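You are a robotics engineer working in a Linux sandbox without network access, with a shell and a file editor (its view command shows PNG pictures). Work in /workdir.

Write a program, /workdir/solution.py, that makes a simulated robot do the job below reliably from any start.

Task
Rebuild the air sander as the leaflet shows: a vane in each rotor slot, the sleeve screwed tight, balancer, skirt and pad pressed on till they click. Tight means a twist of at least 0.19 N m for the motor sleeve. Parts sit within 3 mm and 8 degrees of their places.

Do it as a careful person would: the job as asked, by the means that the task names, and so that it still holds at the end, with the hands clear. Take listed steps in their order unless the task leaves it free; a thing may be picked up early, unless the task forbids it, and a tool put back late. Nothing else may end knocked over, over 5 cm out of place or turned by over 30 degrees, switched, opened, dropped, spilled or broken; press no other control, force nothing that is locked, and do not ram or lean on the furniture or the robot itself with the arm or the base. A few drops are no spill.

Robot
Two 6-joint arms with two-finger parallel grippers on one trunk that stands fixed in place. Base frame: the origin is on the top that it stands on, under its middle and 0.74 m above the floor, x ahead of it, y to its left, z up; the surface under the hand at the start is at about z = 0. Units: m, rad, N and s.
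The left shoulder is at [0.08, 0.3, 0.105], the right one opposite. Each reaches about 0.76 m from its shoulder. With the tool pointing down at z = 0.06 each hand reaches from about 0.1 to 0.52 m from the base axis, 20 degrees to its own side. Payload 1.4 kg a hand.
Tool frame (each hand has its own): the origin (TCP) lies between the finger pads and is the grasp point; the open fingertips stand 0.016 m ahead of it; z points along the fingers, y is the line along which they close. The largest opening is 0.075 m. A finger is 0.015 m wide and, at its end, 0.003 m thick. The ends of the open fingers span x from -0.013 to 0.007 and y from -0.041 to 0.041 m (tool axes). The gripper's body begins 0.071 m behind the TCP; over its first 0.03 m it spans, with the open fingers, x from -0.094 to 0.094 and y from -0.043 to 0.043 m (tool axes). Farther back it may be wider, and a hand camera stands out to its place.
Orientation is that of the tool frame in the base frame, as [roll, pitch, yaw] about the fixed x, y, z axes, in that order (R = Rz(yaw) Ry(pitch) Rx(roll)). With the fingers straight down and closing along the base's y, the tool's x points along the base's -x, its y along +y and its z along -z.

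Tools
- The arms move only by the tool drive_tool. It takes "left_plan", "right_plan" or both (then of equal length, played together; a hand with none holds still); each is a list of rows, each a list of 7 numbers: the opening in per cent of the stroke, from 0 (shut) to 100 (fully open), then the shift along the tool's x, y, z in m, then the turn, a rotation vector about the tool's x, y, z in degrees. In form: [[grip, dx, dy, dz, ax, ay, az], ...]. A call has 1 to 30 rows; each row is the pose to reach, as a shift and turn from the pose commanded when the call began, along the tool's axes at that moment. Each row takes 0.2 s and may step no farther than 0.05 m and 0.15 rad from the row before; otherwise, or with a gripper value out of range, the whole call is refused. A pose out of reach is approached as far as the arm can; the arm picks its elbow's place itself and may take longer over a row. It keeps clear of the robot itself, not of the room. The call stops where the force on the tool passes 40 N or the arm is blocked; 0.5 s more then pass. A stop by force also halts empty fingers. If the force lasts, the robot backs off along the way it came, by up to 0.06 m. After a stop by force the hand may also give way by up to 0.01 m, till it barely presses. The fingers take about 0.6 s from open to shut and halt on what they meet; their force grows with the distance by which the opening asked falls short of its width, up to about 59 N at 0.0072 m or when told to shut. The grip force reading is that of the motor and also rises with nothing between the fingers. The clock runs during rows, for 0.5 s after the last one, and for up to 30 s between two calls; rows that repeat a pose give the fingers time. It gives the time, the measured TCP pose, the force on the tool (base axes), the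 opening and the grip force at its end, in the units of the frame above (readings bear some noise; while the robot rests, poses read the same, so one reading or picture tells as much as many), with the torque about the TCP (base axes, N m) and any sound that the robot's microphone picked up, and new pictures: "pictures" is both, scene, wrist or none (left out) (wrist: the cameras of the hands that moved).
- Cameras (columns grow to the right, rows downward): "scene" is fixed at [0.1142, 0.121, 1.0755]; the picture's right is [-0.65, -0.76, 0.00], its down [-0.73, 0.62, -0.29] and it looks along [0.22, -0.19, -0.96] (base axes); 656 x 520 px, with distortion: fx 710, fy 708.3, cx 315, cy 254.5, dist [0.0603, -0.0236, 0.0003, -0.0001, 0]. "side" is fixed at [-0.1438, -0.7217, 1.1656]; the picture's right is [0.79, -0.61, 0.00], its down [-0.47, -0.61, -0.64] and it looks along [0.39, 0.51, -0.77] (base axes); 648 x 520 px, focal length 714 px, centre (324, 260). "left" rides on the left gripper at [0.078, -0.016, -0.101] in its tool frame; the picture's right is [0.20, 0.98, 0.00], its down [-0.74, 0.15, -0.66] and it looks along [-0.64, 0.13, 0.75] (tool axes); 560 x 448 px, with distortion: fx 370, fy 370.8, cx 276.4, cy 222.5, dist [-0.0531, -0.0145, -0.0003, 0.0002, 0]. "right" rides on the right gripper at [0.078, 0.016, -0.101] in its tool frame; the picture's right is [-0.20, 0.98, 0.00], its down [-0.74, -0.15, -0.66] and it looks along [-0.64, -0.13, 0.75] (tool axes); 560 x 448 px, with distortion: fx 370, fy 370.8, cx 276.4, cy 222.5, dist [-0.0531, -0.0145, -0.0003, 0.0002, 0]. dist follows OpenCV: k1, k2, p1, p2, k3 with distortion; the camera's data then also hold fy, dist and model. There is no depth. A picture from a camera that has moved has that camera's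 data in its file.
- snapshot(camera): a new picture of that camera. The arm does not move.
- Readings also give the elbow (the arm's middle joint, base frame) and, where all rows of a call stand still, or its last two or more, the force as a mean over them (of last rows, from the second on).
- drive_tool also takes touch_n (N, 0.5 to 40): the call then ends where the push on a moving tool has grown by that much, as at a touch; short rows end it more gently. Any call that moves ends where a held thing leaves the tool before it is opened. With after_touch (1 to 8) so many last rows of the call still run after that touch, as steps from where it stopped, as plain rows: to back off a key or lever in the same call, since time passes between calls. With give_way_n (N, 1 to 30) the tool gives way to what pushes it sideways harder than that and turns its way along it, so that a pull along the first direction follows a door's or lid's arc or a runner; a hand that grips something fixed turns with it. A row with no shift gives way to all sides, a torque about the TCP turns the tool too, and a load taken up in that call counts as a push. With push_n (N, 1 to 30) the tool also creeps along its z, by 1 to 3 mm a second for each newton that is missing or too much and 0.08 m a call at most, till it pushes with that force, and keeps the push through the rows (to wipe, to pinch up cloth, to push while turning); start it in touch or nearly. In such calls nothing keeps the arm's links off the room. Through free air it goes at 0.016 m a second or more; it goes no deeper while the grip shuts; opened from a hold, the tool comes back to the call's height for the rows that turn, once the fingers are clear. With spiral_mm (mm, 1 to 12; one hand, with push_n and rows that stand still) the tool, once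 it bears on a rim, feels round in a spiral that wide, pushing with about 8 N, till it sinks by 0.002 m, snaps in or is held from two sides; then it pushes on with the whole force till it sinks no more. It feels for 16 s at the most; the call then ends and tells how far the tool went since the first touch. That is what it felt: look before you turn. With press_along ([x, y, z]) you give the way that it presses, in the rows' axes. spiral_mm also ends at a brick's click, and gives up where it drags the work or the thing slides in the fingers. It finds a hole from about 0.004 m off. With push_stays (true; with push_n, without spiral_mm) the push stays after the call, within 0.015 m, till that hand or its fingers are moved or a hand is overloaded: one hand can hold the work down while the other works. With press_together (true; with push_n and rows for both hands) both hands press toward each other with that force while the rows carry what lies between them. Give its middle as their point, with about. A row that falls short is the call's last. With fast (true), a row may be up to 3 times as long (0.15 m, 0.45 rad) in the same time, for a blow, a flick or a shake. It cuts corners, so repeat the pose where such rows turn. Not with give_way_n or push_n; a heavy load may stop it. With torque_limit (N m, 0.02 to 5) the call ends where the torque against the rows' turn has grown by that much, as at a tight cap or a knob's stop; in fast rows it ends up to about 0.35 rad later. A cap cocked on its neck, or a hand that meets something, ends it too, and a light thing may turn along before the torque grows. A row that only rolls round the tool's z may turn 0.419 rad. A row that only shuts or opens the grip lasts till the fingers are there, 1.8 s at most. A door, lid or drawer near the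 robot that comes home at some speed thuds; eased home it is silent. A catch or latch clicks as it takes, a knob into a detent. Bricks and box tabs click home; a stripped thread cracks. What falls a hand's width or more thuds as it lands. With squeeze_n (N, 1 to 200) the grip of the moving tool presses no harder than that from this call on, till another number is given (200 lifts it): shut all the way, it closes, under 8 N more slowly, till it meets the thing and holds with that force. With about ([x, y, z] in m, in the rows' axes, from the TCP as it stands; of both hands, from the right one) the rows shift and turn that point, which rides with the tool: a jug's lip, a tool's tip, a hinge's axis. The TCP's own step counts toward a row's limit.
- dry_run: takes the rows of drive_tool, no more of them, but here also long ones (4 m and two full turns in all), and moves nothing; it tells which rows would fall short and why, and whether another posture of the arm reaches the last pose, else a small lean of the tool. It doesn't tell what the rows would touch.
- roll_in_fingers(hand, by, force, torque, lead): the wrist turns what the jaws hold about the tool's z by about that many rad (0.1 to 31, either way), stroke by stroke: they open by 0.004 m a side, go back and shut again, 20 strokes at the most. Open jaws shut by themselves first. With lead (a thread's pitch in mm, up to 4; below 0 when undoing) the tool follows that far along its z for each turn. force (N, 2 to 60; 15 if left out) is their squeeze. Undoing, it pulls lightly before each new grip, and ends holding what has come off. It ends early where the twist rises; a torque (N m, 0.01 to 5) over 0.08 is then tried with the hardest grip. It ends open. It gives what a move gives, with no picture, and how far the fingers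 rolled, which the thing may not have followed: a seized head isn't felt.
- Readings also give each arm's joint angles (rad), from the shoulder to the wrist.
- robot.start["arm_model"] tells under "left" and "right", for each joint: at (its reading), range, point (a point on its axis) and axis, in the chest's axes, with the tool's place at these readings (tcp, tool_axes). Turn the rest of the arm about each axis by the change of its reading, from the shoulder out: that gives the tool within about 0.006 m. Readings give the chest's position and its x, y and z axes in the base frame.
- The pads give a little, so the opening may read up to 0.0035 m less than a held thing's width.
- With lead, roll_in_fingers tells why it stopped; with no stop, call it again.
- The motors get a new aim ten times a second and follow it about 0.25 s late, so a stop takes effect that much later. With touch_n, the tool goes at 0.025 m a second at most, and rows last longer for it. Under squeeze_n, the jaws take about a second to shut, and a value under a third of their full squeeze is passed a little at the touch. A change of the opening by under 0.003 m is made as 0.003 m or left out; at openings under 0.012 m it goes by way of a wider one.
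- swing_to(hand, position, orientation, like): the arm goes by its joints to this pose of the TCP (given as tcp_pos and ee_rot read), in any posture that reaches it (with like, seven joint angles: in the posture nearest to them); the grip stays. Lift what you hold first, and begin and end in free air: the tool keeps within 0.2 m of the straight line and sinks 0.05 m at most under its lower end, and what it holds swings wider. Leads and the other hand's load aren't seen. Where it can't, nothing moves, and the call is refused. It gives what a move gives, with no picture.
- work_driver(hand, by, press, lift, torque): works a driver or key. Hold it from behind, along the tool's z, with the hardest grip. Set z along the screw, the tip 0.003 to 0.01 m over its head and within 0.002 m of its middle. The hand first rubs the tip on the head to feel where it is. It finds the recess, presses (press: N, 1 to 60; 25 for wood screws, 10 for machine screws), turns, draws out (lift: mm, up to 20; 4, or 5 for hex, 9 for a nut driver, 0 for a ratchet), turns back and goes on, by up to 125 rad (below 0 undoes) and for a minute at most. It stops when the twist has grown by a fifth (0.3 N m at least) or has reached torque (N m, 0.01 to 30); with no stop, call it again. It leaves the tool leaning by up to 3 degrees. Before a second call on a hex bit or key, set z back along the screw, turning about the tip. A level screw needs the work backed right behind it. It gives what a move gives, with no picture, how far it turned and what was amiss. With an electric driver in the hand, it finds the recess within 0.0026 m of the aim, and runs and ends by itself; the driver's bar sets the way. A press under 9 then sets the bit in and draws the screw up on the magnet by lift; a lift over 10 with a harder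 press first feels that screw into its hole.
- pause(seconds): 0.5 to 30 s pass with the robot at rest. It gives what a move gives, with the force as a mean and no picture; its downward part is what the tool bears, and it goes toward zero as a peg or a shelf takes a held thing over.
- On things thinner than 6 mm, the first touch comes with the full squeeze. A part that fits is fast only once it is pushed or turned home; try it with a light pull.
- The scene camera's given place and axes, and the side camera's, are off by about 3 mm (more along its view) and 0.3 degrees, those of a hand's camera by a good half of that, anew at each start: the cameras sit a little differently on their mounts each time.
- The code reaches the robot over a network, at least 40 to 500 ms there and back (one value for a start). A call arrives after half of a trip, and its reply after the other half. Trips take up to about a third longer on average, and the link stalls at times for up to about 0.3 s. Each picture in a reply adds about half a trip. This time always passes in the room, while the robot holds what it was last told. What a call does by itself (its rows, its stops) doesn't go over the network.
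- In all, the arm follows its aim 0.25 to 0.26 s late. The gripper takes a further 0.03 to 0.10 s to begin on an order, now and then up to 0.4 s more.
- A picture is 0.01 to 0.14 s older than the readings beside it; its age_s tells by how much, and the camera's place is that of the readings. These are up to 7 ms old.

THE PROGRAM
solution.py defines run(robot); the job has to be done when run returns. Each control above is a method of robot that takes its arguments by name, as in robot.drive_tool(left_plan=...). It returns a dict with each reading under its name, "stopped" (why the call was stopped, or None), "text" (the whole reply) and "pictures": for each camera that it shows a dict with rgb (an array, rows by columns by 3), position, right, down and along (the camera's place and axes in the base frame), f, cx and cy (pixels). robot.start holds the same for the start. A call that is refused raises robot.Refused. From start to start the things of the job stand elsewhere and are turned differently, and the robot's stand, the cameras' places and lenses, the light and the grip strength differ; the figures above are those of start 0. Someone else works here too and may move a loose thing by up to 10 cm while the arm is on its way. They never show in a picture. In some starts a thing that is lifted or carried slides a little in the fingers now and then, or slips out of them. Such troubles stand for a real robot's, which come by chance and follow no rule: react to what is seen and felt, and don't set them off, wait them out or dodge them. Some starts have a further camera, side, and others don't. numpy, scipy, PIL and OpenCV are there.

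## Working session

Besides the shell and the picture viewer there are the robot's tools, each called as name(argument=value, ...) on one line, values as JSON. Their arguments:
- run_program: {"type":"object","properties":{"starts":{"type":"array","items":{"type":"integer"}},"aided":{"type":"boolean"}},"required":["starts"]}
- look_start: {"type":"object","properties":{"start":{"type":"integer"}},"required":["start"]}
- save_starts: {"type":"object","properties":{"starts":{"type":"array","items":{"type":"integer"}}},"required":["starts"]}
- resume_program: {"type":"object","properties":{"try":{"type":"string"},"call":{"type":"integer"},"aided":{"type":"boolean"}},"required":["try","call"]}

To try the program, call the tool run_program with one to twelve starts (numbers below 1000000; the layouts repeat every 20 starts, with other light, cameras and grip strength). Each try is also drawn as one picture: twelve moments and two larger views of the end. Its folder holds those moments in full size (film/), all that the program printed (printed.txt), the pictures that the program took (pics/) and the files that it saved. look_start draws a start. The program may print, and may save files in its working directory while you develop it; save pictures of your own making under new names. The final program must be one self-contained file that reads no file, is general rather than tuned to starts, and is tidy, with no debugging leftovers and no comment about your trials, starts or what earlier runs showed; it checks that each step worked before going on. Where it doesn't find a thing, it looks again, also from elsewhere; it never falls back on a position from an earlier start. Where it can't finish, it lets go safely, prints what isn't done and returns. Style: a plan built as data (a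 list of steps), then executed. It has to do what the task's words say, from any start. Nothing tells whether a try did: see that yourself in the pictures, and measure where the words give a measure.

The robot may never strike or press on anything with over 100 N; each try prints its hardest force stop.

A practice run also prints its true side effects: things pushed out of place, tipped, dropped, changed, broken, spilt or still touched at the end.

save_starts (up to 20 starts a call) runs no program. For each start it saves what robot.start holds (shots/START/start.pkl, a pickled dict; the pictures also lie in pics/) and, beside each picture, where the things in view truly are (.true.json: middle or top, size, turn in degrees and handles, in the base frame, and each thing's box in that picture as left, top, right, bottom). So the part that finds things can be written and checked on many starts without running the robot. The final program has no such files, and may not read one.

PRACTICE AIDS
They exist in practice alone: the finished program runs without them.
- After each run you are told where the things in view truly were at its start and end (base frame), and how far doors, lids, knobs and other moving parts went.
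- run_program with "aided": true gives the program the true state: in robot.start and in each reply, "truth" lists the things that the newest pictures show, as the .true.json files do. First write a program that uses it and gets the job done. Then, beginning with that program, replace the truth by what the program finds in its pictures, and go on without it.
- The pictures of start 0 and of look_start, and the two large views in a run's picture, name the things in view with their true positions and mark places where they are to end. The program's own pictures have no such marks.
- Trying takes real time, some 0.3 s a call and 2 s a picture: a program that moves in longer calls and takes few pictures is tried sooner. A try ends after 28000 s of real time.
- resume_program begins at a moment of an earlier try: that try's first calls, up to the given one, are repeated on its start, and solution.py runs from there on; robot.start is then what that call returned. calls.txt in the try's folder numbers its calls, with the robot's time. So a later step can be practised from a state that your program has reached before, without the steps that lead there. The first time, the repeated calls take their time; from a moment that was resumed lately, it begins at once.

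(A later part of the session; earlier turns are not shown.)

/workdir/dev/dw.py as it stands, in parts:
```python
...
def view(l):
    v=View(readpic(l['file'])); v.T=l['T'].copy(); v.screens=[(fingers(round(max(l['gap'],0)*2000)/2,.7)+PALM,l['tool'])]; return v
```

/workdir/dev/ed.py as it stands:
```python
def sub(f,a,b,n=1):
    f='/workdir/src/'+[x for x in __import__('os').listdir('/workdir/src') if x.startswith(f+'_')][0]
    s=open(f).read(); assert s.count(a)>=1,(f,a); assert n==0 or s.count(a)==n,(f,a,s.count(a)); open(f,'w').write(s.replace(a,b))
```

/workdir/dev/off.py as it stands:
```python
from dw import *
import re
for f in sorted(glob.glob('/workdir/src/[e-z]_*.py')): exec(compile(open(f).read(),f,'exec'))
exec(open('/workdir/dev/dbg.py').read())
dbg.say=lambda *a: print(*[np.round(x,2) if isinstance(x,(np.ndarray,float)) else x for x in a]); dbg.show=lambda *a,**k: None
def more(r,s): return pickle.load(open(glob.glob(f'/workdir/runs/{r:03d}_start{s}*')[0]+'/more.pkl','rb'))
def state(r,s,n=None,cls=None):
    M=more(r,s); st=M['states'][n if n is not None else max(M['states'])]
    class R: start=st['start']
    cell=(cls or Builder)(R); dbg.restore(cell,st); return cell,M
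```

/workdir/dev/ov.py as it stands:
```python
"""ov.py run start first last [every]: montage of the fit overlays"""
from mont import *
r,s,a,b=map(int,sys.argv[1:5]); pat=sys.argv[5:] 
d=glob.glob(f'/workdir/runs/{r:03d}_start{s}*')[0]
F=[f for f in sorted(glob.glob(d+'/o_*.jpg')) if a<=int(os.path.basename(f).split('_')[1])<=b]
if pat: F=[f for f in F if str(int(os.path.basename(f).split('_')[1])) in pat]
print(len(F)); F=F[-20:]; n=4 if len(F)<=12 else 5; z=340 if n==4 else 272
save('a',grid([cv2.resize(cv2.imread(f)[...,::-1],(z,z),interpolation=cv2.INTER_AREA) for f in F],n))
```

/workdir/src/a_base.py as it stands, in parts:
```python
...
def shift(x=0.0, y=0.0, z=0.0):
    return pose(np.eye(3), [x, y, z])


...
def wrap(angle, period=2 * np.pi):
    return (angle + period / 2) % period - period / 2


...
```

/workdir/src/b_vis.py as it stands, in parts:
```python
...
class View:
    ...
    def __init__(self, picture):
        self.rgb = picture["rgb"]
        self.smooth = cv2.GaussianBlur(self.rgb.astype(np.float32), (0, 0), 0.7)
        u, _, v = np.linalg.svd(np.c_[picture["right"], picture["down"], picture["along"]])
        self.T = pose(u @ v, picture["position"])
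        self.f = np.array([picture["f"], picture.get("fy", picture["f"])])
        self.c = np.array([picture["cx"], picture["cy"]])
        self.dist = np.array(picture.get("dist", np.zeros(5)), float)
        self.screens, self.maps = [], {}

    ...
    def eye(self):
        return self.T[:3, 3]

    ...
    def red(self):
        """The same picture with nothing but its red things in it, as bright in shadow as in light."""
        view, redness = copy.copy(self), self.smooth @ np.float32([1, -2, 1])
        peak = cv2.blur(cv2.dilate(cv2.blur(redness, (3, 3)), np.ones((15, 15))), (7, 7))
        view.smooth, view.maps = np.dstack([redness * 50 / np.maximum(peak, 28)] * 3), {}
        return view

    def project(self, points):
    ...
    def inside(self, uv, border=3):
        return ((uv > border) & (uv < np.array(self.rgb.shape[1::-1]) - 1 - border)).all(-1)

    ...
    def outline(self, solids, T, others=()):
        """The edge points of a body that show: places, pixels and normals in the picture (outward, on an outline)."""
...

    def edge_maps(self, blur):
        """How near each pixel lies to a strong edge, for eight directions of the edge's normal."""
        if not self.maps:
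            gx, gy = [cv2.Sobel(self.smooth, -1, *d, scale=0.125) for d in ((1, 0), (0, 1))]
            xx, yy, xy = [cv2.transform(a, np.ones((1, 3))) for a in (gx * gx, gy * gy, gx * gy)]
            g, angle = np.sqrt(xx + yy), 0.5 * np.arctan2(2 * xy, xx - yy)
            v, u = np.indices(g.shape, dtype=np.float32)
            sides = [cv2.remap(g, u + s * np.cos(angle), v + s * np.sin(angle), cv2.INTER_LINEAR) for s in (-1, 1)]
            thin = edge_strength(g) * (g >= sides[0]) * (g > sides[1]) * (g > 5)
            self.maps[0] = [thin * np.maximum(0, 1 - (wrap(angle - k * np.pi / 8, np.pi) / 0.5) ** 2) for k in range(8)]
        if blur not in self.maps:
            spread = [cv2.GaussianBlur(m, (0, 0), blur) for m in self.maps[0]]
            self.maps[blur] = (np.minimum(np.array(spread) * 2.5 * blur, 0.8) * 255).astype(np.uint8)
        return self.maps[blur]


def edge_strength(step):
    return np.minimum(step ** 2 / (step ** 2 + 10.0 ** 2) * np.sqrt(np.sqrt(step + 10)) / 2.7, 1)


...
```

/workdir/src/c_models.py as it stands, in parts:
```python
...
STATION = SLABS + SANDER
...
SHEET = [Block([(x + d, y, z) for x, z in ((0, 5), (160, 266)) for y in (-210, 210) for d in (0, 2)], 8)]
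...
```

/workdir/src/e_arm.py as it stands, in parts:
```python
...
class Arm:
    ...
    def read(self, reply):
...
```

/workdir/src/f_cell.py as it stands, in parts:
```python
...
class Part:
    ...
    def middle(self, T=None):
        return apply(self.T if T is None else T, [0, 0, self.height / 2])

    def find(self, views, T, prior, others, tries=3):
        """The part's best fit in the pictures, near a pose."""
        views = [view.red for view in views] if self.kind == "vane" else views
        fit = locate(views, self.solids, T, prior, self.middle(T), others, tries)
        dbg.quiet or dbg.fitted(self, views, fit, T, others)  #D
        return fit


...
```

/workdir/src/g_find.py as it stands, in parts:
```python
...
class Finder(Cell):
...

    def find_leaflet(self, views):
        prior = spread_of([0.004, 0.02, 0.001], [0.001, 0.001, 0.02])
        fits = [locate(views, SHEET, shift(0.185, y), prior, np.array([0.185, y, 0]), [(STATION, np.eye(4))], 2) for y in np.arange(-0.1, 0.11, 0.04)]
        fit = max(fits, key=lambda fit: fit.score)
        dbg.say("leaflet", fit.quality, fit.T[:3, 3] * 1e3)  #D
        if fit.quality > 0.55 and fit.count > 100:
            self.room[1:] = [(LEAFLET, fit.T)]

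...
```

run_program(starts=[0,2,3,4,6,9,10,11,16,17,18,19], aided=true)

```text
start 0: the program ran to its end; ended at 1054 s after 644 calls; force stops 0; side effects: none; picture: runs/024_start0/film.png
truly, at the start (base frame, m): rear end plate middle [0.256, -0.159, 0.021], turned -102.0 degrees; rotor middle [0.5, -0.097, 0.04], turned 109.0 degrees; motor cylinder middle [0.331, 0.326, 0.023], turned -84.0 degrees; vane middle [0.465, 0.28, 0.022], turned -90.0 degrees; vane middle [0.465, 0.242, 0.022], turned -90.0 degrees; vane middle [0.465, 0.204, 0.022], turned -90.0 degrees; vane middle [0.465, 0.166, 0.022], turned -90.0 degrees; vane middle [0.465, 0.128, 0.022], turned -90.0 degrees; front end plate middle [0.235, -0.007, 0.018], turned -140.0 degrees; motor sleeve middle [0.481, 0.01, 0.039], turned -32.0 degrees; balancer middle [0.368, -0.244, 0.022], turned 132.0 degrees; dust skirt middle [0.376, -0.388, 0.019], turned 117.0 degrees; sanding pad middle [0.484, -0.369, 0.023], turned 1.0 degrees; clamped sander body middle [0.36, -0.027, 0.046], turned -90.0 degrees; sander work board middle [0.365, -0.02, 0.012], turned -90.0 degrees; leaflet middle [0.646, 0.005, 0.133], turned -91.0 degrees
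truly, at the end (base frame, m): motor cylinder middle [0.359, -0.016, 0.1], turned -127.0 degrees; front end plate middle [0.36, -0.015, 0.117], turned -156.0 degrees; motor sleeve middle [0.36, -0.015, 0.098], turned -34.0 degrees; balancer middle [0.359, -0.012, 0.137], turned -88.0 degrees; dust skirt middle [0.36, -0.015, 0.128], turned -168.0 degrees; sanding pad middle [0.359, -0.017, 0.15], turned 48.0 degrees; clamped sander body middle [0.36, -0.027, 0.046], turned -90.0 degrees; sander work board middle [0.365, -0.02, 0.012], turned -90.0 degrees
failure None at 13
real 3904

start 2: the program ran to its end; ended at 1223 s after 679 calls; force stops 0; side effects: none; picture: runs/024_start2/film.png
truly, at the start (base frame, m): rear end plate middle [0.178, -0.032, 0.021], turned 84.0 degrees; rotor middle [0.438, 0.031, 0.04], turned 28.0 degrees; motor cylinder middle [0.36, 0.319, 0.023], turned 41.0 degrees; vane middle [0.415, 0.38, 0.022], turned -90.0 degrees; vane middle [0.415, 0.342, 0.022], turned -90.0 degrees; vane middle [0.415, 0.304, 0.022], turned -90.0 degrees; vane middle [0.415, 0.266, 0.022], turned -90.0 degrees; vane middle [0.415, 0.228, 0.022], turned -90.0 degrees; front end plate middle [0.211, 0.143, 0.018], turned -178.0 degrees; motor sleeve middle [0.374, -0.054, 0.039], turned -179.0 degrees; balancer middle [0.27, -0.25, 0.022], turned 141.0 degrees; dust skirt middle [0.339, -0.322, 0.009], turned -48.0 degrees; sanding pad middle [0.46, -0.177, 0.023], turned 7.0 degrees; sander work board middle [0.315, 0.08, 0.012], turned -90.0 degrees; clamped sander body middle [0.31, 0.073, 0.046], turned -90.0 degrees; leaflet middle [0.597, 0.127, 0.133], turned -89.0 degrees
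truly, at the end (base frame, m): rear end plate middle [0.31, 0.086, 0.083], turned 100.0 degrees; rotor middle [0.31, 0.085, 0.109], turned 148.0 degrees; motor cylinder middle [0.31, 0.086, 0.1], turned 11.0 degrees; vane middle [0.301, 0.091, 0.101], turned 149.0 degrees; vane middle [0.313, 0.097, 0.101], turned 80.0 degrees; vane middle [0.322, 0.086, 0.101], turned 7.0 degrees; vane middle [0.301, 0.078, 0.101], turned 44.0 degrees; vane middle [0.314, 0.075, 0.101], turned 114.0 degrees; motor sleeve middle [0.31, 0.085, 0.098], turned 168.0 degrees; balancer middle [0.31, 0.088, 0.137], turned -89.0 degrees; dust skirt middle [0.31, 0.085, 0.128], turned 13.0 degrees; sanding pad middle [0.31, 0.084, 0.15], turned 39.0 degrees; clamped sander body middle [0.31, 0.073, 0.046], turned -90.0 degrees; sander work board middle [0.315, 0.08, 0.012], turned -90.0 degrees; leaflet middle [0.597, 0.127, 0.133], turned -89.0 degrees
failure None at 13
real 4042

start 3: the program did not end by itself; ended at 52 s after 35 calls; force stops 0; side effects: none; picture: runs/024_start3/film.png
truly, at the start (base frame, m): rear end plate middle [0.239, 0.19, 0.021], turned 38.0 degrees; rotor middle [0.415, 0.003, 0.04], turned -168.0 degrees; motor cylinder middle [0.359, 0.262, 0.023], turned 65.0 degrees; vane middle [0.415, 0.28, 0.022], turned -90.0 degrees; vane middle [0.415, 0.242, 0.022], turned -90.0 degrees; vane middle [0.415, 0.204, 0.022], turned -90.0 degrees; vane middle [0.415, 0.166, 0.022], turned -90.0 degrees; vane middle [0.415, 0.128, 0.022], turned -90.0 degrees; front end plate middle [0.179, -0.073, 0.018], turned 127.0 degrees; motor sleeve middle [0.422, -0.179, 0.039], turned 146.0 degrees; balancer middle [0.344, -0.436, 0.01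], turned -112.0 degrees; dust skirt middle [0.473, -0.285, 0.021], turned 136.0 degrees; sanding pad middle [0.375, -0.28, 0.023], turned 36.0 degrees; clamped sander body middle [0.31, -0.027, 0.046], turned -90.0 degrees; sander work board middle [0.315, -0.02, 0.012], turned -90.0 degrees; leaflet middle [0.587, -0.02, 0.133], turned -90.0 degrees
truly, at the end (base frame, m): rear end plate middle [0.239, 0.19, 0.021], turned 38.0 degrees; rotor middle [0.415, 0.003, 0.04], turned -168.0 degrees; motor cylinder middle [0.359, 0.262, 0.023], turned 65.0 degrees; vane middle [0.415, 0.28, 0.022], turned -90.0 degrees; vane middle [0.415, 0.242, 0.022], turned -90.0 degrees; vane middle [0.415, 0.204, 0.022], turned -90.0 degrees; vane middle [0.415, 0.166, 0.022], turned -90.0 degrees; vane middle [0.415, 0.128, 0.022], turned -90.0 degrees; front end plate middle [0.179, -0.073, 0.018], turned 127.0 degrees; motor sleeve middle [0.422, -0.179, 0.039], turned 146.0 degrees; balancer middle [0.344, -0.436, 0.01], turned -112.0 degrees; dust skirt middle [0.473, -0.285, 0.021], turned 136.0 degrees; sanding pad middle [0.375, -0.28, 0.023], turned 36.0 degrees; clamped sander body middle [0.31, -0.027, 0.046], turned -90.0 degrees; sander work board middle [0.315, -0.02, 0.012], turned -90.0 degrees; leaflet middle [0.587, -0.02, 0.133], turned -90.0 degrees

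start 4: the simulator could not run this start; take another

start 6: the program ran to its end; ended at 1461 s after 757 calls; force stops 0; side effects: none; picture: runs/024_start6/film.png
truly, at the start (base frame, m): rear end plate middle [0.243, 0.098, 0.021], turned 29.0 degrees; rotor middle [0.467, 0.183, 0.04], turned 161.0 degrees; motor cylinder middle [0.412, 0.428, 0.023], turned -180.0 degrees; vane middle [0.465, 0.342, 0.022], turned -90.0 degrees; vane middle [0.465, 0.304, 0.022], turned -90.0 degrees; vane middle [0.465, 0.266, 0.022], turned -90.0 degrees; vane middle [0.465, 0.228, 0.022], turned -90.0 degrees; front end plate middle [0.242, -0.147, 0.018], turned 28.0 degrees; motor sleeve middle [0.477, -0.047, 0.039], turned 13.0 degrees; balancer middle [0.389, -0.176, 0.022], turned 77.0 degrees; dust skirt middle [0.418, -0.321, 0.009], turned 178.0 degrees; sanding pad middle [0.334, -0.295, 0.017], turned 54.0 degrees; clamped sander body middle [0.36, 0.073, 0.046], turned -90.0 degrees; sander work board middle [0.365, 0.08, 0.012], turned -90.0 degrees; leaflet middle [0.637, 0.08, 0.133], turned -90.0 degrees
truly, at the end (base frame, m): rear end plate middle [0.36, 0.086, 0.083], turned 44.0 degrees; rotor middle [0.36, 0.086, 0.109], turned -3.0 degrees; motor cylinder middle [0.361, 0.086, 0.1], turned 135.0 degrees; front end plate middle [0.36, 0.086, 0.117], turned 59.0 degrees; motor sleeve middle [0.36, 0.085, 0.098], turned -15.0 degrees; balancer middle [0.36, 0.089, 0.137], turned -86.0 degrees; dust skirt middle [0.36, 0.085, 0.128], turned -89.0 degrees; sanding pad middle [0.361, 0.084, 0.15], turned 124.0 degrees; clamped sander body middle [0.36, 0.073, 0.046], turned -90.0 degrees; sander work board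 middle [0.365, 0.08, 0.012], turned -90.0 degrees; leaflet middle [0.637, 0.08, 0.133], turned -90.0 degrees
failure None at 13
real 4452

start 9: the program ran to its end; ended at 1307 s after 668 calls; force stops 0; side effects: none; picture: runs/024_start9/film.png
truly, at the start (base frame, m): rear end plate middle [0.244, -0.046, 0.021], turned -69.0 degrees; rotor middle [0.329, 0.266, 0.026], turned 88.0 degrees; motor cylinder middle [0.387, 0.384, 0.023], turned 62.0 degrees; vane middle [0.465, 0.38, 0.022], turned -90.0 degrees; vane middle [0.465, 0.342, 0.022], turned -90.0 degrees; vane middle [0.465, 0.304, 0.022], turned -90.0 degrees; vane middle [0.465, 0.266, 0.022], turned -90.0 degrees; vane middle [0.465, 0.228, 0.022], turned -90.0 degrees; front end plate middle [0.292, -0.174, 0.018], turned -66.0 degrees; motor sleeve middle [0.486, -0.093, 0.039], turned -155.0 degrees; balancer middle [0.314, -0.292, 0.016], turned 24.0 degrees; dust skirt middle [0.388, -0.287, 0.019], turned 103.0 degrees; sanding pad middle [0.482, -0.274, 0.023], turned 83.0 degrees; clamped sander body middle [0.36, 0.073, 0.046], turned -90.0 degrees; sander work board middle [0.365, 0.08, 0.012], turned -90.0 degrees; leaflet middle [0.638, 0.022, 0.133], turned -90.0 degrees
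truly, at the end (base frame, m): rear end plate middle [0.36, 0.084, 0.083], turned -52.0 degrees; rotor middle [0.36, 0.084, 0.109], turned 3.0 degrees; motor cylinder middle [0.36, 0.084, 0.1], turned -6.0 degrees; vane middle [0.363, 0.095, 0.101], turned 79.0 degrees; vane middle [0.372, 0.085, 0.101], turned 4.0 degrees; vane middle [0.351, 0.076, 0.101], turned 45.0 degrees; vane middle [0.351, 0.09, 0.101], turned -33.0 degrees; vane middle [0.365, 0.073, 0.101], turned 116.0 degrees; front end plate middle [0.36, 0.084, 0.117], turned -51.0 degrees; motor sleeve middle [0.36, 0.085, 0.098], turned -144.0 degrees; balancer middle [0.281, -0.206, 0.022], turned -150.0 degrees; dust skirt middle [0.388, -0.288, 0.019], turned 102.0 degrees; sanding pad middle [0.482, -0.274, 0.023], turned 83.0 degrees; clamped sander body middle [0.36, 0.073, 0.046], turned -90.0 degrees; sander work board middle [0.365, 0.08, 0.012], turned -90.0 degrees; leaflet middle [0.638, 0.022, 0.133], turned -90.0 degrees
failure there is no free way for the left arm at 11
real 4235

start 10: the program did not end by itself; ended at 51 s after 35 calls; force stops 0; side effects: none; picture: runs/024_start10/film.png
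truly, at the start (base frame, m): rear end plate middle [0.22, 0.145, 0.021], turned -95.0 degrees; rotor middle [0.339, 0.135, 0.04], turned 81.0 degrees; motor cylinder middle [0.333, 0.306, 0.023], turned -54.0 degrees; vane middle [0.465, 0.33, 0.022], turned -90.0 degrees; vane middle [0.465, 0.292, 0.022], turned -90.0 degrees; vane middle [0.465, 0.254, 0.022], turned -90.0 degrees; vane middle [0.465, 0.216, 0.022], turned -90.0 degrees; vane middle [0.465, 0.178, 0.022], turned -90.0 degrees; front end plate middle [0.239, -0.025, 0.018], turned 13.0 degrees; motor sleeve middle [0.494, -0.076, 0.039], turned 104.0 degrees; balancer middle [0.318, -0.344, 0.01], turned 132.0 degrees; dust skirt middle [0.401, -0.249, 0.021], turned -57.0 degrees; sanding pad middle [0.492, -0.294, 0.023], turned 25.0 degrees; sander work board middle [0.365, 0.03, 0.012], turned -90.0 degrees; clamped sander body middle [0.36, 0.023, 0.046], turned -90.0 degrees; leaflet middle [0.643, 0.039, 0.133], turned -91.0 degrees
truly, at the end (base frame, m): rear end plate middle [0.22, 0.145, 0.021], turned -95.0 degrees; rotor middle [0.339, 0.135, 0.04], turned 81.0 degrees; motor cylinder middle [0.333, 0.306, 0.023], turned -54.0 degrees; vane middle [0.465, 0.33, 0.022], turned -90.0 degrees; vane middle [0.465, 0.292, 0.022], turned -90.0 degrees; vane middle [0.465, 0.254, 0.022], turned -90.0 degrees; vane middle [0.465, 0.216, 0.022], turned -90.0 degrees; vane middle [0.465, 0.178, 0.022], turned -90.0 degrees; front end plate middle [0.239, -0.025, 0.018], turned 13.0 degrees; motor sleeve middle [0.494, -0.076, 0.039], turned 104.0 degrees; balancer middle [0.318, -0.344, 0.01], turned 132.0 degrees; dust skirt middle [0.401, -0.249, 0.021], turned -57.0 degrees; sanding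 pad middle [0.492, -0.294, 0.023], turned 25.0 degrees; clamped sander body middle [0.36, 0.023, 0.046], turned -90.0 degrees; sander work board middle [0.365, 0.03, 0.012], turned -90.0 degrees; leaflet middle [0.643, 0.039, 0.133], turned -91.0 degrees

start 11: the program did not end by itself; ended at 102 s after 35 calls; force stops 0; side effects: none; picture: runs/024_start11/film.png
truly, at the start (base frame, m): rear end plate middle [0.257, 0.243, 0.021], turned 48.0 degrees; rotor middle [0.461, -0.06, 0.04], turned 98.0 degrees; motor cylinder middle [0.533, 0.342, 0.02], turned 77.0 degrees; vane middle [0.465, 0.33, 0.022], turned -90.0 degrees; vane middle [0.465, 0.292, 0.022], turned -90.0 degrees; vane middle [0.465, 0.254, 0.022], turned -90.0 degrees; vane middle [0.465, 0.216, 0.022], turned -90.0 degrees; vane middle [0.465, 0.178, 0.022], turned -90.0 degrees; front end plate middle [0.283, -0.228, 0.018], turned -6.0 degrees; motor sleeve middle [0.475, -0.182, 0.039], turned 69.0 degrees; balancer middle [0.405, -0.241, 0.022], turned 50.0 degrees; dust skirt middle [0.375, -0.319, 0.021], turned 147.0 degrees; sanding pad middle [0.48, -0.308, 0.023], turned 56.0 degrees; sander work board middle [0.365, 0.03, 0.012], turned -90.0 degrees; clamped sander body middle [0.36, 0.023, 0.046], turned -90.0 degrees; leaflet middle [0.643, 0.008, 0.133], turned -91.0 degrees
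truly, at the end (base frame, m): rear end plate middle [0.257, 0.243, 0.021], turned 48.0 degrees; rotor middle [0.461, -0.06, 0.04], turned 98.0 degrees; motor cylinder middle [0.533, 0.342, 0.02], turned 77.0 degrees; vane middle [0.465, 0.33, 0.022], turned -90.0 degrees; vane middle [0.465, 0.292, 0.022], turned -90.0 degrees; vane middle [0.465, 0.254, 0.022], turned -90.0 degrees; vane middle [0.465, 0.216, 0.022], turned -90.0 degrees; vane middle [0.465, 0.178, 0.022], turned -90.0 degrees; front end plate middle [0.283, -0.228, 0.018], turned -6.0 degrees; motor sleeve middle [0.475, -0.182, 0.039], turned 69.0 degrees; balancer middle [0.405, -0.241, 0.022], turned 50.0 degrees; dust skirt middle [0.375, -0.319, 0.021], turned 147.0 degrees; sanding pad middle [0.48, -0.308, 0.023], turned 56.0 degrees; clamped sander body middle [0.36, 0.023, 0.046], turned -90.0 degrees; sander work board middle [0.365, 0.03, 0.012], turned -90.0 degrees

start 16: the simulator could not run this start; take another

start 17: the simulator could not run this start; take another

start 18: the simulator could not run this start; take another

start 19: the program did not end by itself; ended at 111 s after 35 calls; force stops 0; side effects: none; picture: runs/024_start19/film.png
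truly, at the start (base frame, m): rear end plate middle [0.176, -0.075, 0.021], turned 157.0 degrees; rotor middle [0.378, 0.078, 0.026], turned 48.0 degrees; motor cylinder middle [0.318, 0.251, 0.023], turned -104.0 degrees; vane middle [0.415, 0.28, 0.022], turned -90.0 degrees; vane middle [0.415, 0.242, 0.022], turned -90.0 degrees; vane middle [0.415, 0.204, 0.022], turned -90.0 degrees; vane middle [0.415, 0.166, 0.022], turned -90.0 degrees; vane middle [0.415, 0.128, 0.022], turned -90.0 degrees; front end plate middle [0.204, -0.3, 0.018], turned -116.0 degrees; motor sleeve middle [0.415, -0.163, 0.039], turned -52.0 degrees; balancer middle [0.279, -0.309, 0.022], turned 2.0 degrees; dust skirt middle [0.317, -0.402, 0.016], turned 132.0 degrees; sanding pad middle [0.474, -0.282, 0.023], turned 29.0 degrees; clamped sander body middle [0.31, -0.027, 0.046], turned -90.0 degrees; sander work board middle [0.315, -0.02, 0.012], turned -90.0 degrees; leaflet middle [0.595, -0.016, 0.133], turned -89.0 degrees
truly, at the end (base frame, m): rear end plate middle [0.176, -0.075, 0.021], turned 157.0 degrees; rotor middle [0.378, 0.078, 0.026], turned 48.0 degrees; motor cylinder middle [0.318, 0.251, 0.023], turned -104.0 degrees; vane middle [0.415, 0.28, 0.022], turned -90.0 degrees; vane middle [0.415, 0.242, 0.022], turned -90.0 degrees; vane middle [0.415, 0.204, 0.022], turned -90.0 degrees; vane middle [0.415, 0.166, 0.022], turned -90.0 degrees; vane middle [0.415, 0.128, 0.022], turned -90.0 degrees; front end plate middle [0.204, -0.3, 0.018], turned -116.0 degrees; motor sleeve middle [0.415, -0.163, 0.039], turned -52.0 degrees; balancer middle [0.279, -0.309, 0.022], turned 2.0 degrees; dust skirt middle [0.317, -0.402, 0.016], turned 132.0 degrees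; sanding pad middle [0.474, -0.282, 0.023], turned 29.0 degrees; clamped sander body middle [0.31, -0.027, 0.046], turned -90.0 degrees; sander work board middle [0.315, -0.02, 0.012], turned -90.0 degrees; leaflet middle [0.595, -0.016, 0.133], turned -89.0 degrees
```

```bash
cd /workdir; ls runs/024_start3 runs/024_start4 2>&1 | head -20; cat runs/024_start3/printed.txt runs/024_start11/printed.txt | tail; dmesg 2>/dev/null | grep -i "oom\|killed" | tail -5; free -m; cat dev/d3.py dev/det.py
```

```text
runs/024_start3:
calls.txt
film
film.png
log.txt
o_0035_0001.jpg
o_0035_0002.jpg
o_0035_0003.jpg
o_0035_0004.jpg
o_0035_0005.jpg
o_0035_0006.jpg
o_0035_0007.jpg
o_0035_0008.jpg
o_0035_0009.jpg
o_0035_0010.jpg
o_0035_0011.jpg
o_0035_0012.jpg
o_0035_0013.jpg
o_0035_0014.jpg
o_0035_0015.jpg
               total        used        free      shared  buff/cache   available
Mem:            3984         365        3486          13         359        3619
Swap:              0           0           0
from det import *
say=dbg.say; dbg.say=lambda *a:None
for s in map(int,sys.argv[1:]):
    cell,V,tr=fast(s); t0=time.time(); dbg.conf=[]; dbg.fits=[]; cell.find_leaflet(V); cell.identify_vanes(V); print([round(f['quality'],2) for f in dbg.fits])
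    P=[p for p in cell.parts if p.kind!='vane']; cell.identify(V); cell.identify(V); out=[]
    for p in P:
        t=tr[p.kind][0]; e=lambda T: np.linalg.norm(p.middle(T)-t[0])*1e3
        C=[(c[0],c[1],e(c[3])) for c in dbg.conf if c[2] is p]; k=lambda c:c[0]*c[1]
        good=max([c for c in C if c[2]<8],key=k,default=(0,0,0)); bad=max([c for c in C if c[2]>20],key=k,default=(0,0,0))
        out.append(f"{p.kind[:4]} %.0f/%.0f "%(k(good)**.5*100,max(k(bad),0)**.5*100)+(f"e{e(p.T):.0f}" if p.T is not None else 'MISSING'))
    print(s,' | '.join(out),f'{time.time()-t0:.0f}s',flush=True)
    pickle.dump(([p.T for p in cell.parts],cell.room[1][1]),open(f'/tmp/found{s}.pkl','wb'))
from off import *
import json
def truthT(L):
    T={}
    for l in L:
        for k,v in l['truth'].items(): T[k]=v if len(v)>=len(T.get(k,[])) else T[k]
    b=T['sander work board'][0]['centre']; o=np.array([b[0]-.005,b[1]+.005,0])
    return {k:[(np.array(t['centre'])-o,t['tilt'],t['yaw']) for t in T.get(n,[])] for k,n in TRUE.items()}
def getviews(r,s):
    L=looks(r,s); V=[]
    for l in L:
        v=view(l); v.screens+=[(jaws(75,2.)+PALM+WRIST,l['other'][0])]; v.n=l['n']; v.hand=l['hand']
        f=locate([v],STATION,np.eye(4),spread_of(.006,.015),v.eye,tries=3); D=inv(f.T); v.T=D@v.T; v.screens[0]=(v.screens[0][0],D@v.screens[0][1]); V.append(v)
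    return V,truthT(L)
def fast(s):
    P,tr=pickle.load(open('/workdir/dev/c19.pkl','rb'))[s]; V=[]
    for l,(T,a,b) in zip(looks(19,s),P):
        v=view(l); v.T=T; v.screens=[(v.screens[0][0],a),(jaws(75,2.)+PALM+WRIST,b)]; v.n=l['n']; v.hand=l['hand']; V.append(v)
    cell,M=state(19,s)
    return cell,V,tr
STARTS=(20,21,22,23,24,26,27,29,31,37,38,39)
```

```bash
cd /workdir/dev; for s in 0 2 6 9; do echo "--- $s"; grep -a "FAILED\|BLOCKED\|stopover\|CRASH\|! " ../runs/024_start$s/log.txt | grep -av "heard: snap" | cut -c1-170; done; ./lg 24 9 585 700 "look \|step \|fit \|align"
```

```text
--- 0
[141 233s] BLOCKED cylinder
[150 242s] BLOCKED cylinder
[159 251s] BLOCKED cylinder
--- 2
[274 484s] BLOCKED vane
--- 6
[162 317s] BLOCKED vane
[319 610s] BLOCKED vane
[346 650s] BLOCKED vane
[373 688s] BLOCKED vane
[600 1185s] plan balancer right stopover lean 14 13.59 0.02 [0.36 0.37 1.7  1.06 1.81 1.41] [ 0.28  0.32  1.78  0.89  1.43 -0.74]
--- 9
[55 125s] FAILED the rear plate had to be taken anew
[87 172s] plan rotor left stopover lean 90 11.96 0.02 [0.12 0.25 1.9  0.98 1.59 0.11] [ 0.05  0.06  2.12  0.94  1.59 -1.01]
[226 424s] FAILED there is no free way for the left arm
[260 485s] FAILED the vane is not where it was
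[354 648s] BLOCKED vane
[619 1176s] plan balancer right stopover lean 14 13.42 0.02 [-0.41  0.42  1.96  1.24  1.13  1.26] [ 0.4  -0.01  2.16  1.04  1.36 -1.46]
[622 1187s] plan balancer right stopover lean 14 12.12 0.02 [-0.3   0.19  2.08  1.09  1.32  1.39] [ 0.39 -0.04  2.19  0.94  1.4  -1.01]
[654 1265s] FAILED the balancer is not between the jaws
[662 1290s] FAILED there is no free way for the left arm
[666 1301s] FAILED there is no free way for the left arm
[591 1105s] stroke 8 72.52 0.19 idle 13.53 twist 0.02 [0.24, -0.02, 0.14] 54.0 10.4
[592 1109s] stroke 8 72.52 0.19 idle 13.53 twist 0.03 [-0.05, -0.11, 0.13] 54.0 10.2
[599 1126s] stroke 8 71.79 0.17 idle 14.59 twist 0.03 [0.22, 0.05, 0.13] 54.4 7.6
[600 1130s] stroke 8 71.79 0.17 idle 14.59 twist 0.04 [-0.09, 0.0, 0.14] 54.4 7.6
[607 1148s] stroke 8 71.25 0.16 idle 18.44 twist -0.04 [0.15, -0.05, 0.14] 54.4 10.3
[608 1152s] stroke 8 71.25 0.16 idle 18.44 twist 0.2 [-0.1, -0.06, 0.34] 54.4 8.0
[615 1170s] stroke 16 70.72 0.18 idle 14.76 twist 0.48 [0.18, 0.09, 0.57] 54.4 17.5
[619 1176s] === mark 619 STEP 11 balancer real 4050
[619 1176s] sits? balancer [ 43.86 366.78 118.63] 47.57 False
[619 1176s] plan balancer right stopover lean 14 13.42 0.02 [-0.41 0.42 1.96 1.24 1.13 1.26] [ 0.4 -0.01 2.16 1.04 1.36 -1.46]
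[622 1187s] sight balancer 0.62 74 113
[622 1187s] plan balancer right stopover lean 14 12.12 0.02 [-0.3 0.19 2.08 1.09 1.32 1.39] [ 0.39 -0.04 2.19 0.94 1.4 -1.01]
[625 1200s] sight balancer 0.61 1 105
[631 1214s] shut balancer 8.4 48.3
[633 1216s] hold [ 3.5 -1.78 31.17] gap 8.4
[640 1237s] plan balancer left direct lean 22 4.13 0.02 [ 1.15 1.08 0.49 1.17 1.42 -0.32] [0.64 0.17 1.5 1.07 1.63 0.14]
[644 1249s] sight balancer 0.54 0 25
[653 1264s] shut balancer 24.8 47.4
[654 1265s] FAILED the balancer is not between the jaws
[654 1265s] === mark 654 failed real 4189
[660 1280s] sight balancer 0.67 22 25
[660 1280s] sits? balancer [ 80.64 291.6 115.53] 0.14 False
[660 1280s] plan balancer left direct lean 22 4.22 0.02 [ 1.17 1.07 0.5 1.15 1.54 -0.07] [0.66 0.18 1.48 1.09 1.73 0.4 ]
[662 1290s] FAILED there is no free way for the left arm
[662 1290s] === mark 662 failed real 4216
[664 1296s] sits? balancer [ 80.64 291.6 115.53] 0.14 False
[664 1296s] plan balancer left direct lean 22 4.22 0.02 [ 1.17 1.07 0.5 1.15 1.54 -0.07] [0.66 0.18 1.48 1.09 1.73 0.4 ]
[666 1301s] FAILED there is no free way for the left arm
[666 1301s] === mark 666 failed real 4230
[666 1301s] === mark 666 END real 4230
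```

```bash
cd /workdir/dev; export OMP_NUM_THREADS=1 OPENBLAS_NUM_THREADS=1
echo "import resource; print('MB',resource.getrusage(0).ru_maxrss//1024)" >> d3.py; python3 d3.py 20
python3 - <<'E'
from ed import sub
s=open('/workdir/src/b_vis.py').read()
a=s.index('    def edge_maps(self, blur):'); b=s.index('def edge_strength')
s=s[:a]+'''    @functools.lru_cache(4)
    def ridges(self):
        """How strong an edge runs through each pixel, for eight directions of the edge's normal."""
        gx, gy = [cv2.Sobel(self.smooth, -1, *d, scale=0.125) for d in ((1, 0), (0, 1))]
        xx, yy, xy = [cv2.transform(a, np.ones((1, 3))) for a in (gx * gx, gy * gy, gx * gy)]
        g, angle = np.sqrt(xx + yy), 0.5 * np.arctan2(2 * xy, xx - yy)
        v, u = np.indices(g.shape, dtype=np.float32)
        sides = [cv2.remap(g, u + s * np.cos(angle), v + s * np.sin(angle), cv2.INTER_LINEAR) for s in (-1, 1)]
        on = (g >= sides[0]) & (g > sides[1]) & (g > 5)
        maps, askew = np.zeros((8, *g.shape), np.uint8), wrap(angle[on] - np.arange(8)[:, None] * np.pi / 8, np.pi)
        maps[:, on] = edge_strength(g[on]) * np.maximum(0, 1 - (askew / 0.5) ** 2) * 255
        return maps

    @functools.lru_cache(10)
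    def edge_maps(self, blur):
        """How near each pixel lies to a strong edge of each direction."""
        return np.array([np.minimum(cv2.GaussianBlur(m * np.float32(2.5 * blur), (0, 0), blur), 204).astype(np.uint8) for m in self.ridges()])


'''+s[b:]
open('/workdir/src/b_vis.py','w').write(s)
sub('b',"self.screens, self.maps = [], {}","self.screens = []")
sub('b',"view.smooth, view.maps = np.dstack([redness * 50 / np.maximum(peak, 28)] * 3), {}","view.smooth = np.dstack([redness * 50 / np.maximum(peak, 28)] * 3)")
sub('f',"""        views = [view.red for view in views] if self.kind == "vane" else views
""","""        if self.kind == "vane":
            views = [view.red for view in views if view.inside(view.project(self.middle(T)), -30)]
""")
sub('g',"""    def find_leaflet(self, views):
""","""    def find_leaflet(self, views):
        views = sorted(views, key=lambda view: len(view.outline(SHEET, shift(0.185), [(STATION, np.eye(4))])[0]))[-4:]
""")
E
grep -n "maps" dw.py det.py off.py; sed -i 's/^    pickle.dump((\[p.T/    print(cell.room[1][1][:3,3]*1e3,pickle.load(open(f"\/tmp\/found{s}.pkl","rb"))[1][:3,3]*1e3,len(cell.room)); (([p.T/' d3.py; python3 d3.py 20 21 29 38; python3 -c "
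import numpy,cv2,scipy.spatial,resource; from scipy.spatial.transform import Rotation; print(resource.getrusage(0).ru_maxrss//1024)"
```

```text
[np.float64(0.66), np.float64(0.65), np.float64(0.64), np.float64(0.63), np.float64(0.66)]
20 rear 60/30 e2 | roto 56/34 e1 | cyli 68/58 e4 | fron 75/0 e1 | slee 68/0 e1 | bala 60/39 e3 | skir 81/30 e1 | pad 76/0 e2 78s
MB 473
[np.float64(0.66), np.float64(0.65), np.float64(0.64), np.float64(0.63), np.float64(0.66)]
20 rear 60/30 e2 | roto 56/34 e1 | cyli 68/58 e4 | fron 75/0 e1 | slee 68/0 e1 | bala 60/39 e3 | skir 81/30 e1 | pad 76/0 e2 78s
[187.86  21.47   1.92] [188.42  21.81   1.52] 2
[np.float64(0.72), np.float64(0.69), np.float64(0.7), np.float64(0.7), np.float64(0.73)]
21 rear 68/0 e1 | roto 57/23 e0 | cyli 72/31 e1 | fron 78/0 e1 | slee 65/18 e1 | bala 44/26 e3 | skir 73/34 e2 | pad 41/24 e1 81s
[184.65 -15.91   2.19] [185.12 -15.96   1.61] 2
[np.float64(0.6), np.float64(0.63), np.float64(0.63), np.float64(0.62), np.float64(0.61)]
29 rear 60/26 e0 | roto 46/26 e2 | cyli 58/40 e1 | fron 72/0 e1 | slee 58/21 e1 | bala 40/32 e3 | skir 69/32 e2 | pad 64/34 e1 89s
[180.46 -63.53   1.74] [175.2  -63.37  -1.72] 2
[np.float64(0.67), np.float64(0.67), np.float64(0.68), np.float64(0.69), np.float64(0.69)]
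38 rear 48/25 e0 | roto 52/33 e1 | cyli 52/0 e1 | fron 60/0 e1 | slee 69/0 e1 | bala 57/27 e2 | skir 77/31 e1 | pad 68/0 e1 56s
[182.4   8.8   1.2] [182.34   8.76   1.25] 2
MB 255
77
```

```bash
cd /workdir/dev; ./lg 24 9 35 62 "look \|step "; ./lg 24 9 222 262 "look \|step \|align\|fit rotor"; ./lg 24 9 631 660 "look \|step \|align"; python3 ov.py 24 9 619 660
```

```text
[35 89s] leaflet 0.79 [180.65 -63.54 1.68]
[35 89s] fit vane q=0.69 n=234 at [105.81 143.17 11.13] up [-0.14 0. ] yaw -90.2 d [ 0.79 0.17 -0.87 -0.07 -2.47 -2.98]
[35 89s] fit vane q=0.70 n=241 at [105.54 181.34 11.18] up [-0.04 -0.01] yaw -90.2 d [ 0.53 0.33 -0.82 0.25 -0.66 -3.37]
[35 89s] fit vane q=0.70 n=208 at [105.48 219.38 11.24] up [-0.1 0.02] yaw -90.4 d [ 0.46 0.38 -0.76 -0.3 -1.75 -6.22]
[35 89s] fit vane q=0.71 n=195 at [105.64 257.5 11.13] up [-0.04 -0.05] yaw -90.4 d [ 0.63 0.49 -0.87 0.82 -0.72 -7.04]
[35 89s] fit vane q=0.71 n=163 at [105.71 295.65 11.01] up [-0.09 0.08] yaw -90.3 d [ 0.69 0.66 -0.99 -1.38 -1.51 -4.66]
[35 89s] found front plate 0.75 [ -68.09 -259.54 12.19] tilt 1.08
[35 89s] found pad 0.72 [ 121.79 -358.99 12.76] tilt 0.43
[35 89s] found skirt 0.67 [ 28.2 -369.7 10.12] tilt 22.2
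[35 89s] found cylinder 0.66 [ 26.74 299.02 11.59] tilt 0.69
[35 89s] found sleeve 0.6 [ 125.63 -178.44 12.44] tilt 0.5
[35 89s] found rear plate 0.58 [-116.02 -131.29 12.13] tilt 0.92
[35 89s] found rotor 0.55 [ -2.1 181.02 24.45] tilt 89.32
[35 89s] found balancer 0.41 [ -43.81 -367.22 8.37] tilt 47.57
[35 89s] === mark 35 STEP 0 rear plate real 1650
[35 89s] sits? rear plate [116.02 131.29 61.87] 0.92 False
[35 89s] plan rear plate left direct lean 22 3.35 0.02 [1.09 0.3 1.81 0.62 1.59 0.08] [ 0.62 0.17 1.74 0.84 1.53 -0.13]
[38 94s] fit rear plate q=0.66 n=140 at [-114.63 -132.9 10.59] up [-0.13 0.21] yaw 0.0 d [ 1.24 -1.6 -1.54 -0.19 -17.93 0.43]
[38 94s] sight rear plate 0.63 0 6
[40 99s] fit rear plate q=0.67 n=124 at [-114.77 -133.01 10.74] up [ 0.17 -0.01] yaw 0.0 d [-0.1 -0.14 0.15 3.75 5.15 -0.01]
[47 111s] shut rear plate 38.8 48.4
[49 113s] fit rear plate q=0.59 n=126 at [-116.66 -131.32 30.27] up [ 0.9 -0.94] yaw -0.2 d [ 0.04 1.31 1.33 11.97 10.31 -0.49]
[49 113s] hold [ 6.07 0.64 22.08] gap 38.8
[51 116s] fit rear plate q=0.60 n=126 at [-109.84 -139.57 27.84] up [0.36 0.05] yaw -0.4 d [-0.02 0.1 0.04 -1.34 2.51 0. ]
[55 125s] FAILED the rear plate had to be taken anew
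[55 125s] === mark 55 failed real 1703
[57 127s] sits? rear plate [108.09 140.22 61.2 ] 0.62 False
[57 127s] plan rear plate left direct lean 22 3.38 0.02 [1.09 0.34 1.75 0.64 1.59 0.07] [ 0.62 0.16 1.75 0.83 1.52 -0.12]
[60 131s] fit rear plate q=0.65 n=137 at [-107.64 -140.93 10.86] up [-0.34 -0.07] yaw -0.1 d [ 0.34 -0.65 -1.94 -6.38 -13.59 -0.54]
[60 131s] sight rear plate 0.62 0 6
[62 134s] fit rear plate q=0.67 n=124 at [-107.56 -141.13 10.71] up [ 0.1 -0.03] yaw -0.0 d [ 0.15 -0.2 -0.15 -0.7 7.55 0.01]
[224 422s] shut vane 2.0 31.8
[226 424s] fit vane q=0.72 n=24 at [104.45 142.95 31.7 ] up [0.02 0.49] yaw -88.3 d [ 0.41 -0.24 0.53 -7.57 -2.76 3.41]
[226 424s] hold [ 5.77 0.42 27.44] gap 2.0
[226 424s] FAILED there is no free way for the left arm
[226 424s] === mark 226 failed real 2353
[227 424s] fit vane q=0.72 n=25 at [105.42 142.43 32.61] up [-0.32 1.06] yaw -88.1 d [ 0.1 -0.34 -0.27 -9.17 -2.08 3.73]
[231 444s] === mark 231 vane above real 2385
[233 444s] fit vane q=0.68 n=53 at [-14.41 2.05 123.88] up [0.38 0.38] yaw -17.6 d [-0.83 0.17 0.21 -0.09 1.36 0.12]
[236 448s] fit vane q=0.54 n=52 at [-10.5 0.63 110.87] up [ 0.38 -0.39] yaw -18.2 d [ 0.26 0.02 -0.16 -0.3 -0.43 -0.82]
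[239 451s] fit vane q=0.59 n=52 at [ -9.58 1.98 114.52] up [-0.49 -1.08] yaw -20.1 d [-0.25 -0.02 0.26 -0.66 1.01 -0.59]
[242 455s] fit vane q=0.61 n=52 at [ -9.65 2.33 114.76] up [-0.55 -1.15] yaw -20.5 d [ 0.01 0.01 -0.03 -0.59 0.34 -0.3 ]
[245 458s] fit vane q=0.61 n=51 at [-10.05 2.59 114.55] up [-0.54 -1.13] yaw -20.6 d [ 0.17 -0.02 -0.04 -1.12 -1.26 -0.4 ]
[248 462s] fit vane q=0.63 n=53 at [ -9.94 2.98 114.44] up [-0.69 -1.37] yaw -21.2 d [-0.02 -0.01 -0.06 -0.83 -0.69 -0.43]
[249 466s] sunk -1.7 [ 3.23 23.48 -2.82 0.22 -7.91 -0.86]
[251 466s] fit vane q=0.48 n=2 at [-10.01 2.59 101.52] up [ 0.96 -2.77] yaw -21.2 d [ 0.04 -0.02 -0. 0.01 0.02 -0. ]
[251 466s] seen [ -0.26 -0.37 -2.19 48.02 17.9 -48.76]
[255 472s] fit vane q=0.60 n=32 at [-10.57 3.25 91.46] up [-0.02 0.26] yaw 161.3 d [-0.59 0.35 0.79 -4.55 -0.28 -0.06]
[255 472s] fit vane q=0.60 n=32 at [-10.7 3.31 91.6 ] up [ 0.4 -0.1] yaw 161.4 d [-0.64 0.35 -5.07 1.72 6.97 0.34]
[255 472s] fit vane q=0.59 n=32 at [-10.86 3.39 91.72] up [ 0.85 -0.43] yaw 161.4 d [ -0.72 0.37 -10.95 7.43 14.89 0.85]
[255 472s] vane sits? 3 [(np.float64(0.52), np.float64(0.8)), (np.float64(0.5), np.float64(0.9)), (np.float64(0.45), np.float64(1.1))]
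[255 472s] === mark 255 STEP 4 vane real 2472
[255 472s] plan vane left direct lean 33 5.8 0.02 [-0.06 0.56 1.46 1.15 1.03 -1.62] [ 0.45 0.14 1.66 1.05 1.07 -1.04]
[258 482s] fit vane q=0.65 n=39 at [105.32 181.24 11.51] up [-0.05 0.02] yaw -88.7 d [ 0.31 0.24 -0.49 -0.38 -0.95 22.2 ]
[258 482s] sight vane 0.58 0 1
[260 485s] fit vane q=0.20 n=30 at [106.47 181.3 11.93] up [0.22 0.08] yaw -88.6 d [ 1.2 0.07 0.42 -1.08 4.85 1.84]
[260 485s] FAILED the vane is not where it was
[260 485s] === mark 260 failed real 2489
[631 1214s] shut balancer 8.4 48.3
[633 1216s] fit balancer q=0.58 n=75 at [ -41.84 -372.12 29.88] up [ -1.07 -28.61] yaw 31.7 d [-0.45 -0.68 0.22 1.64 4.26 1.44]
[633 1216s] hold [ 3.5 -1.78 31.17] gap 8.4
[636 1229s] fit balancer q=0.51 n=75 at [ -79.23 -289.38 27.4 ] up [-0.25 0.56] yaw -147.8 d [-0.11 -0.23 0.14 -1.11 -1.42 -0.36]
[640 1237s] plan balancer left direct lean 22 4.13 0.02 [ 1.15 1.08 0.49 1.17 1.42 -0.32] [0.64 0.17 1.5 1.07 1.63 0.14]
[644 1249s] fit balancer q=0.57 n=98 at [ -79.94 -291.38 11.93] up [1.53 1.28] yaw -146.8 d [ 0.65 0.04 0.58 -5.58 7.92 22.47]
[644 1249s] sight balancer 0.54 0 25
[646 1253s] fit balancer q=0.53 n=104 at [ -79.82 -291.43 12.61] up [1.77 1.44] yaw -146.7 d [ 0.16 -0.03 0.68 -2.78 4.14 0.5 ]
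[653 1264s] shut balancer 24.8 47.4
[654 1265s] FAILED the balancer is not between the jaws
[654 1265s] === mark 654 failed real 4189
[660 1280s] fit balancer q=0.71 n=104 at [ -80.59 -292.04 11.47] up [0.13 0.06] yaw -148.5 d [ -1.05 -0.85 -1.14 23.64 -28.98 -30.88]
[660 1280s] sight balancer 0.67 22 25
[660 1280s] sits? balancer [ 80.64 291.6 115.53] 0.14 False
[660 1280s] plan balancer left direct lean 22 4.22 0.02 [ 1.17 1.07 0.5 1.15 1.54 -0.07] [0.66 0.18 1.48 1.09 1.73 0.4 ]
9
```

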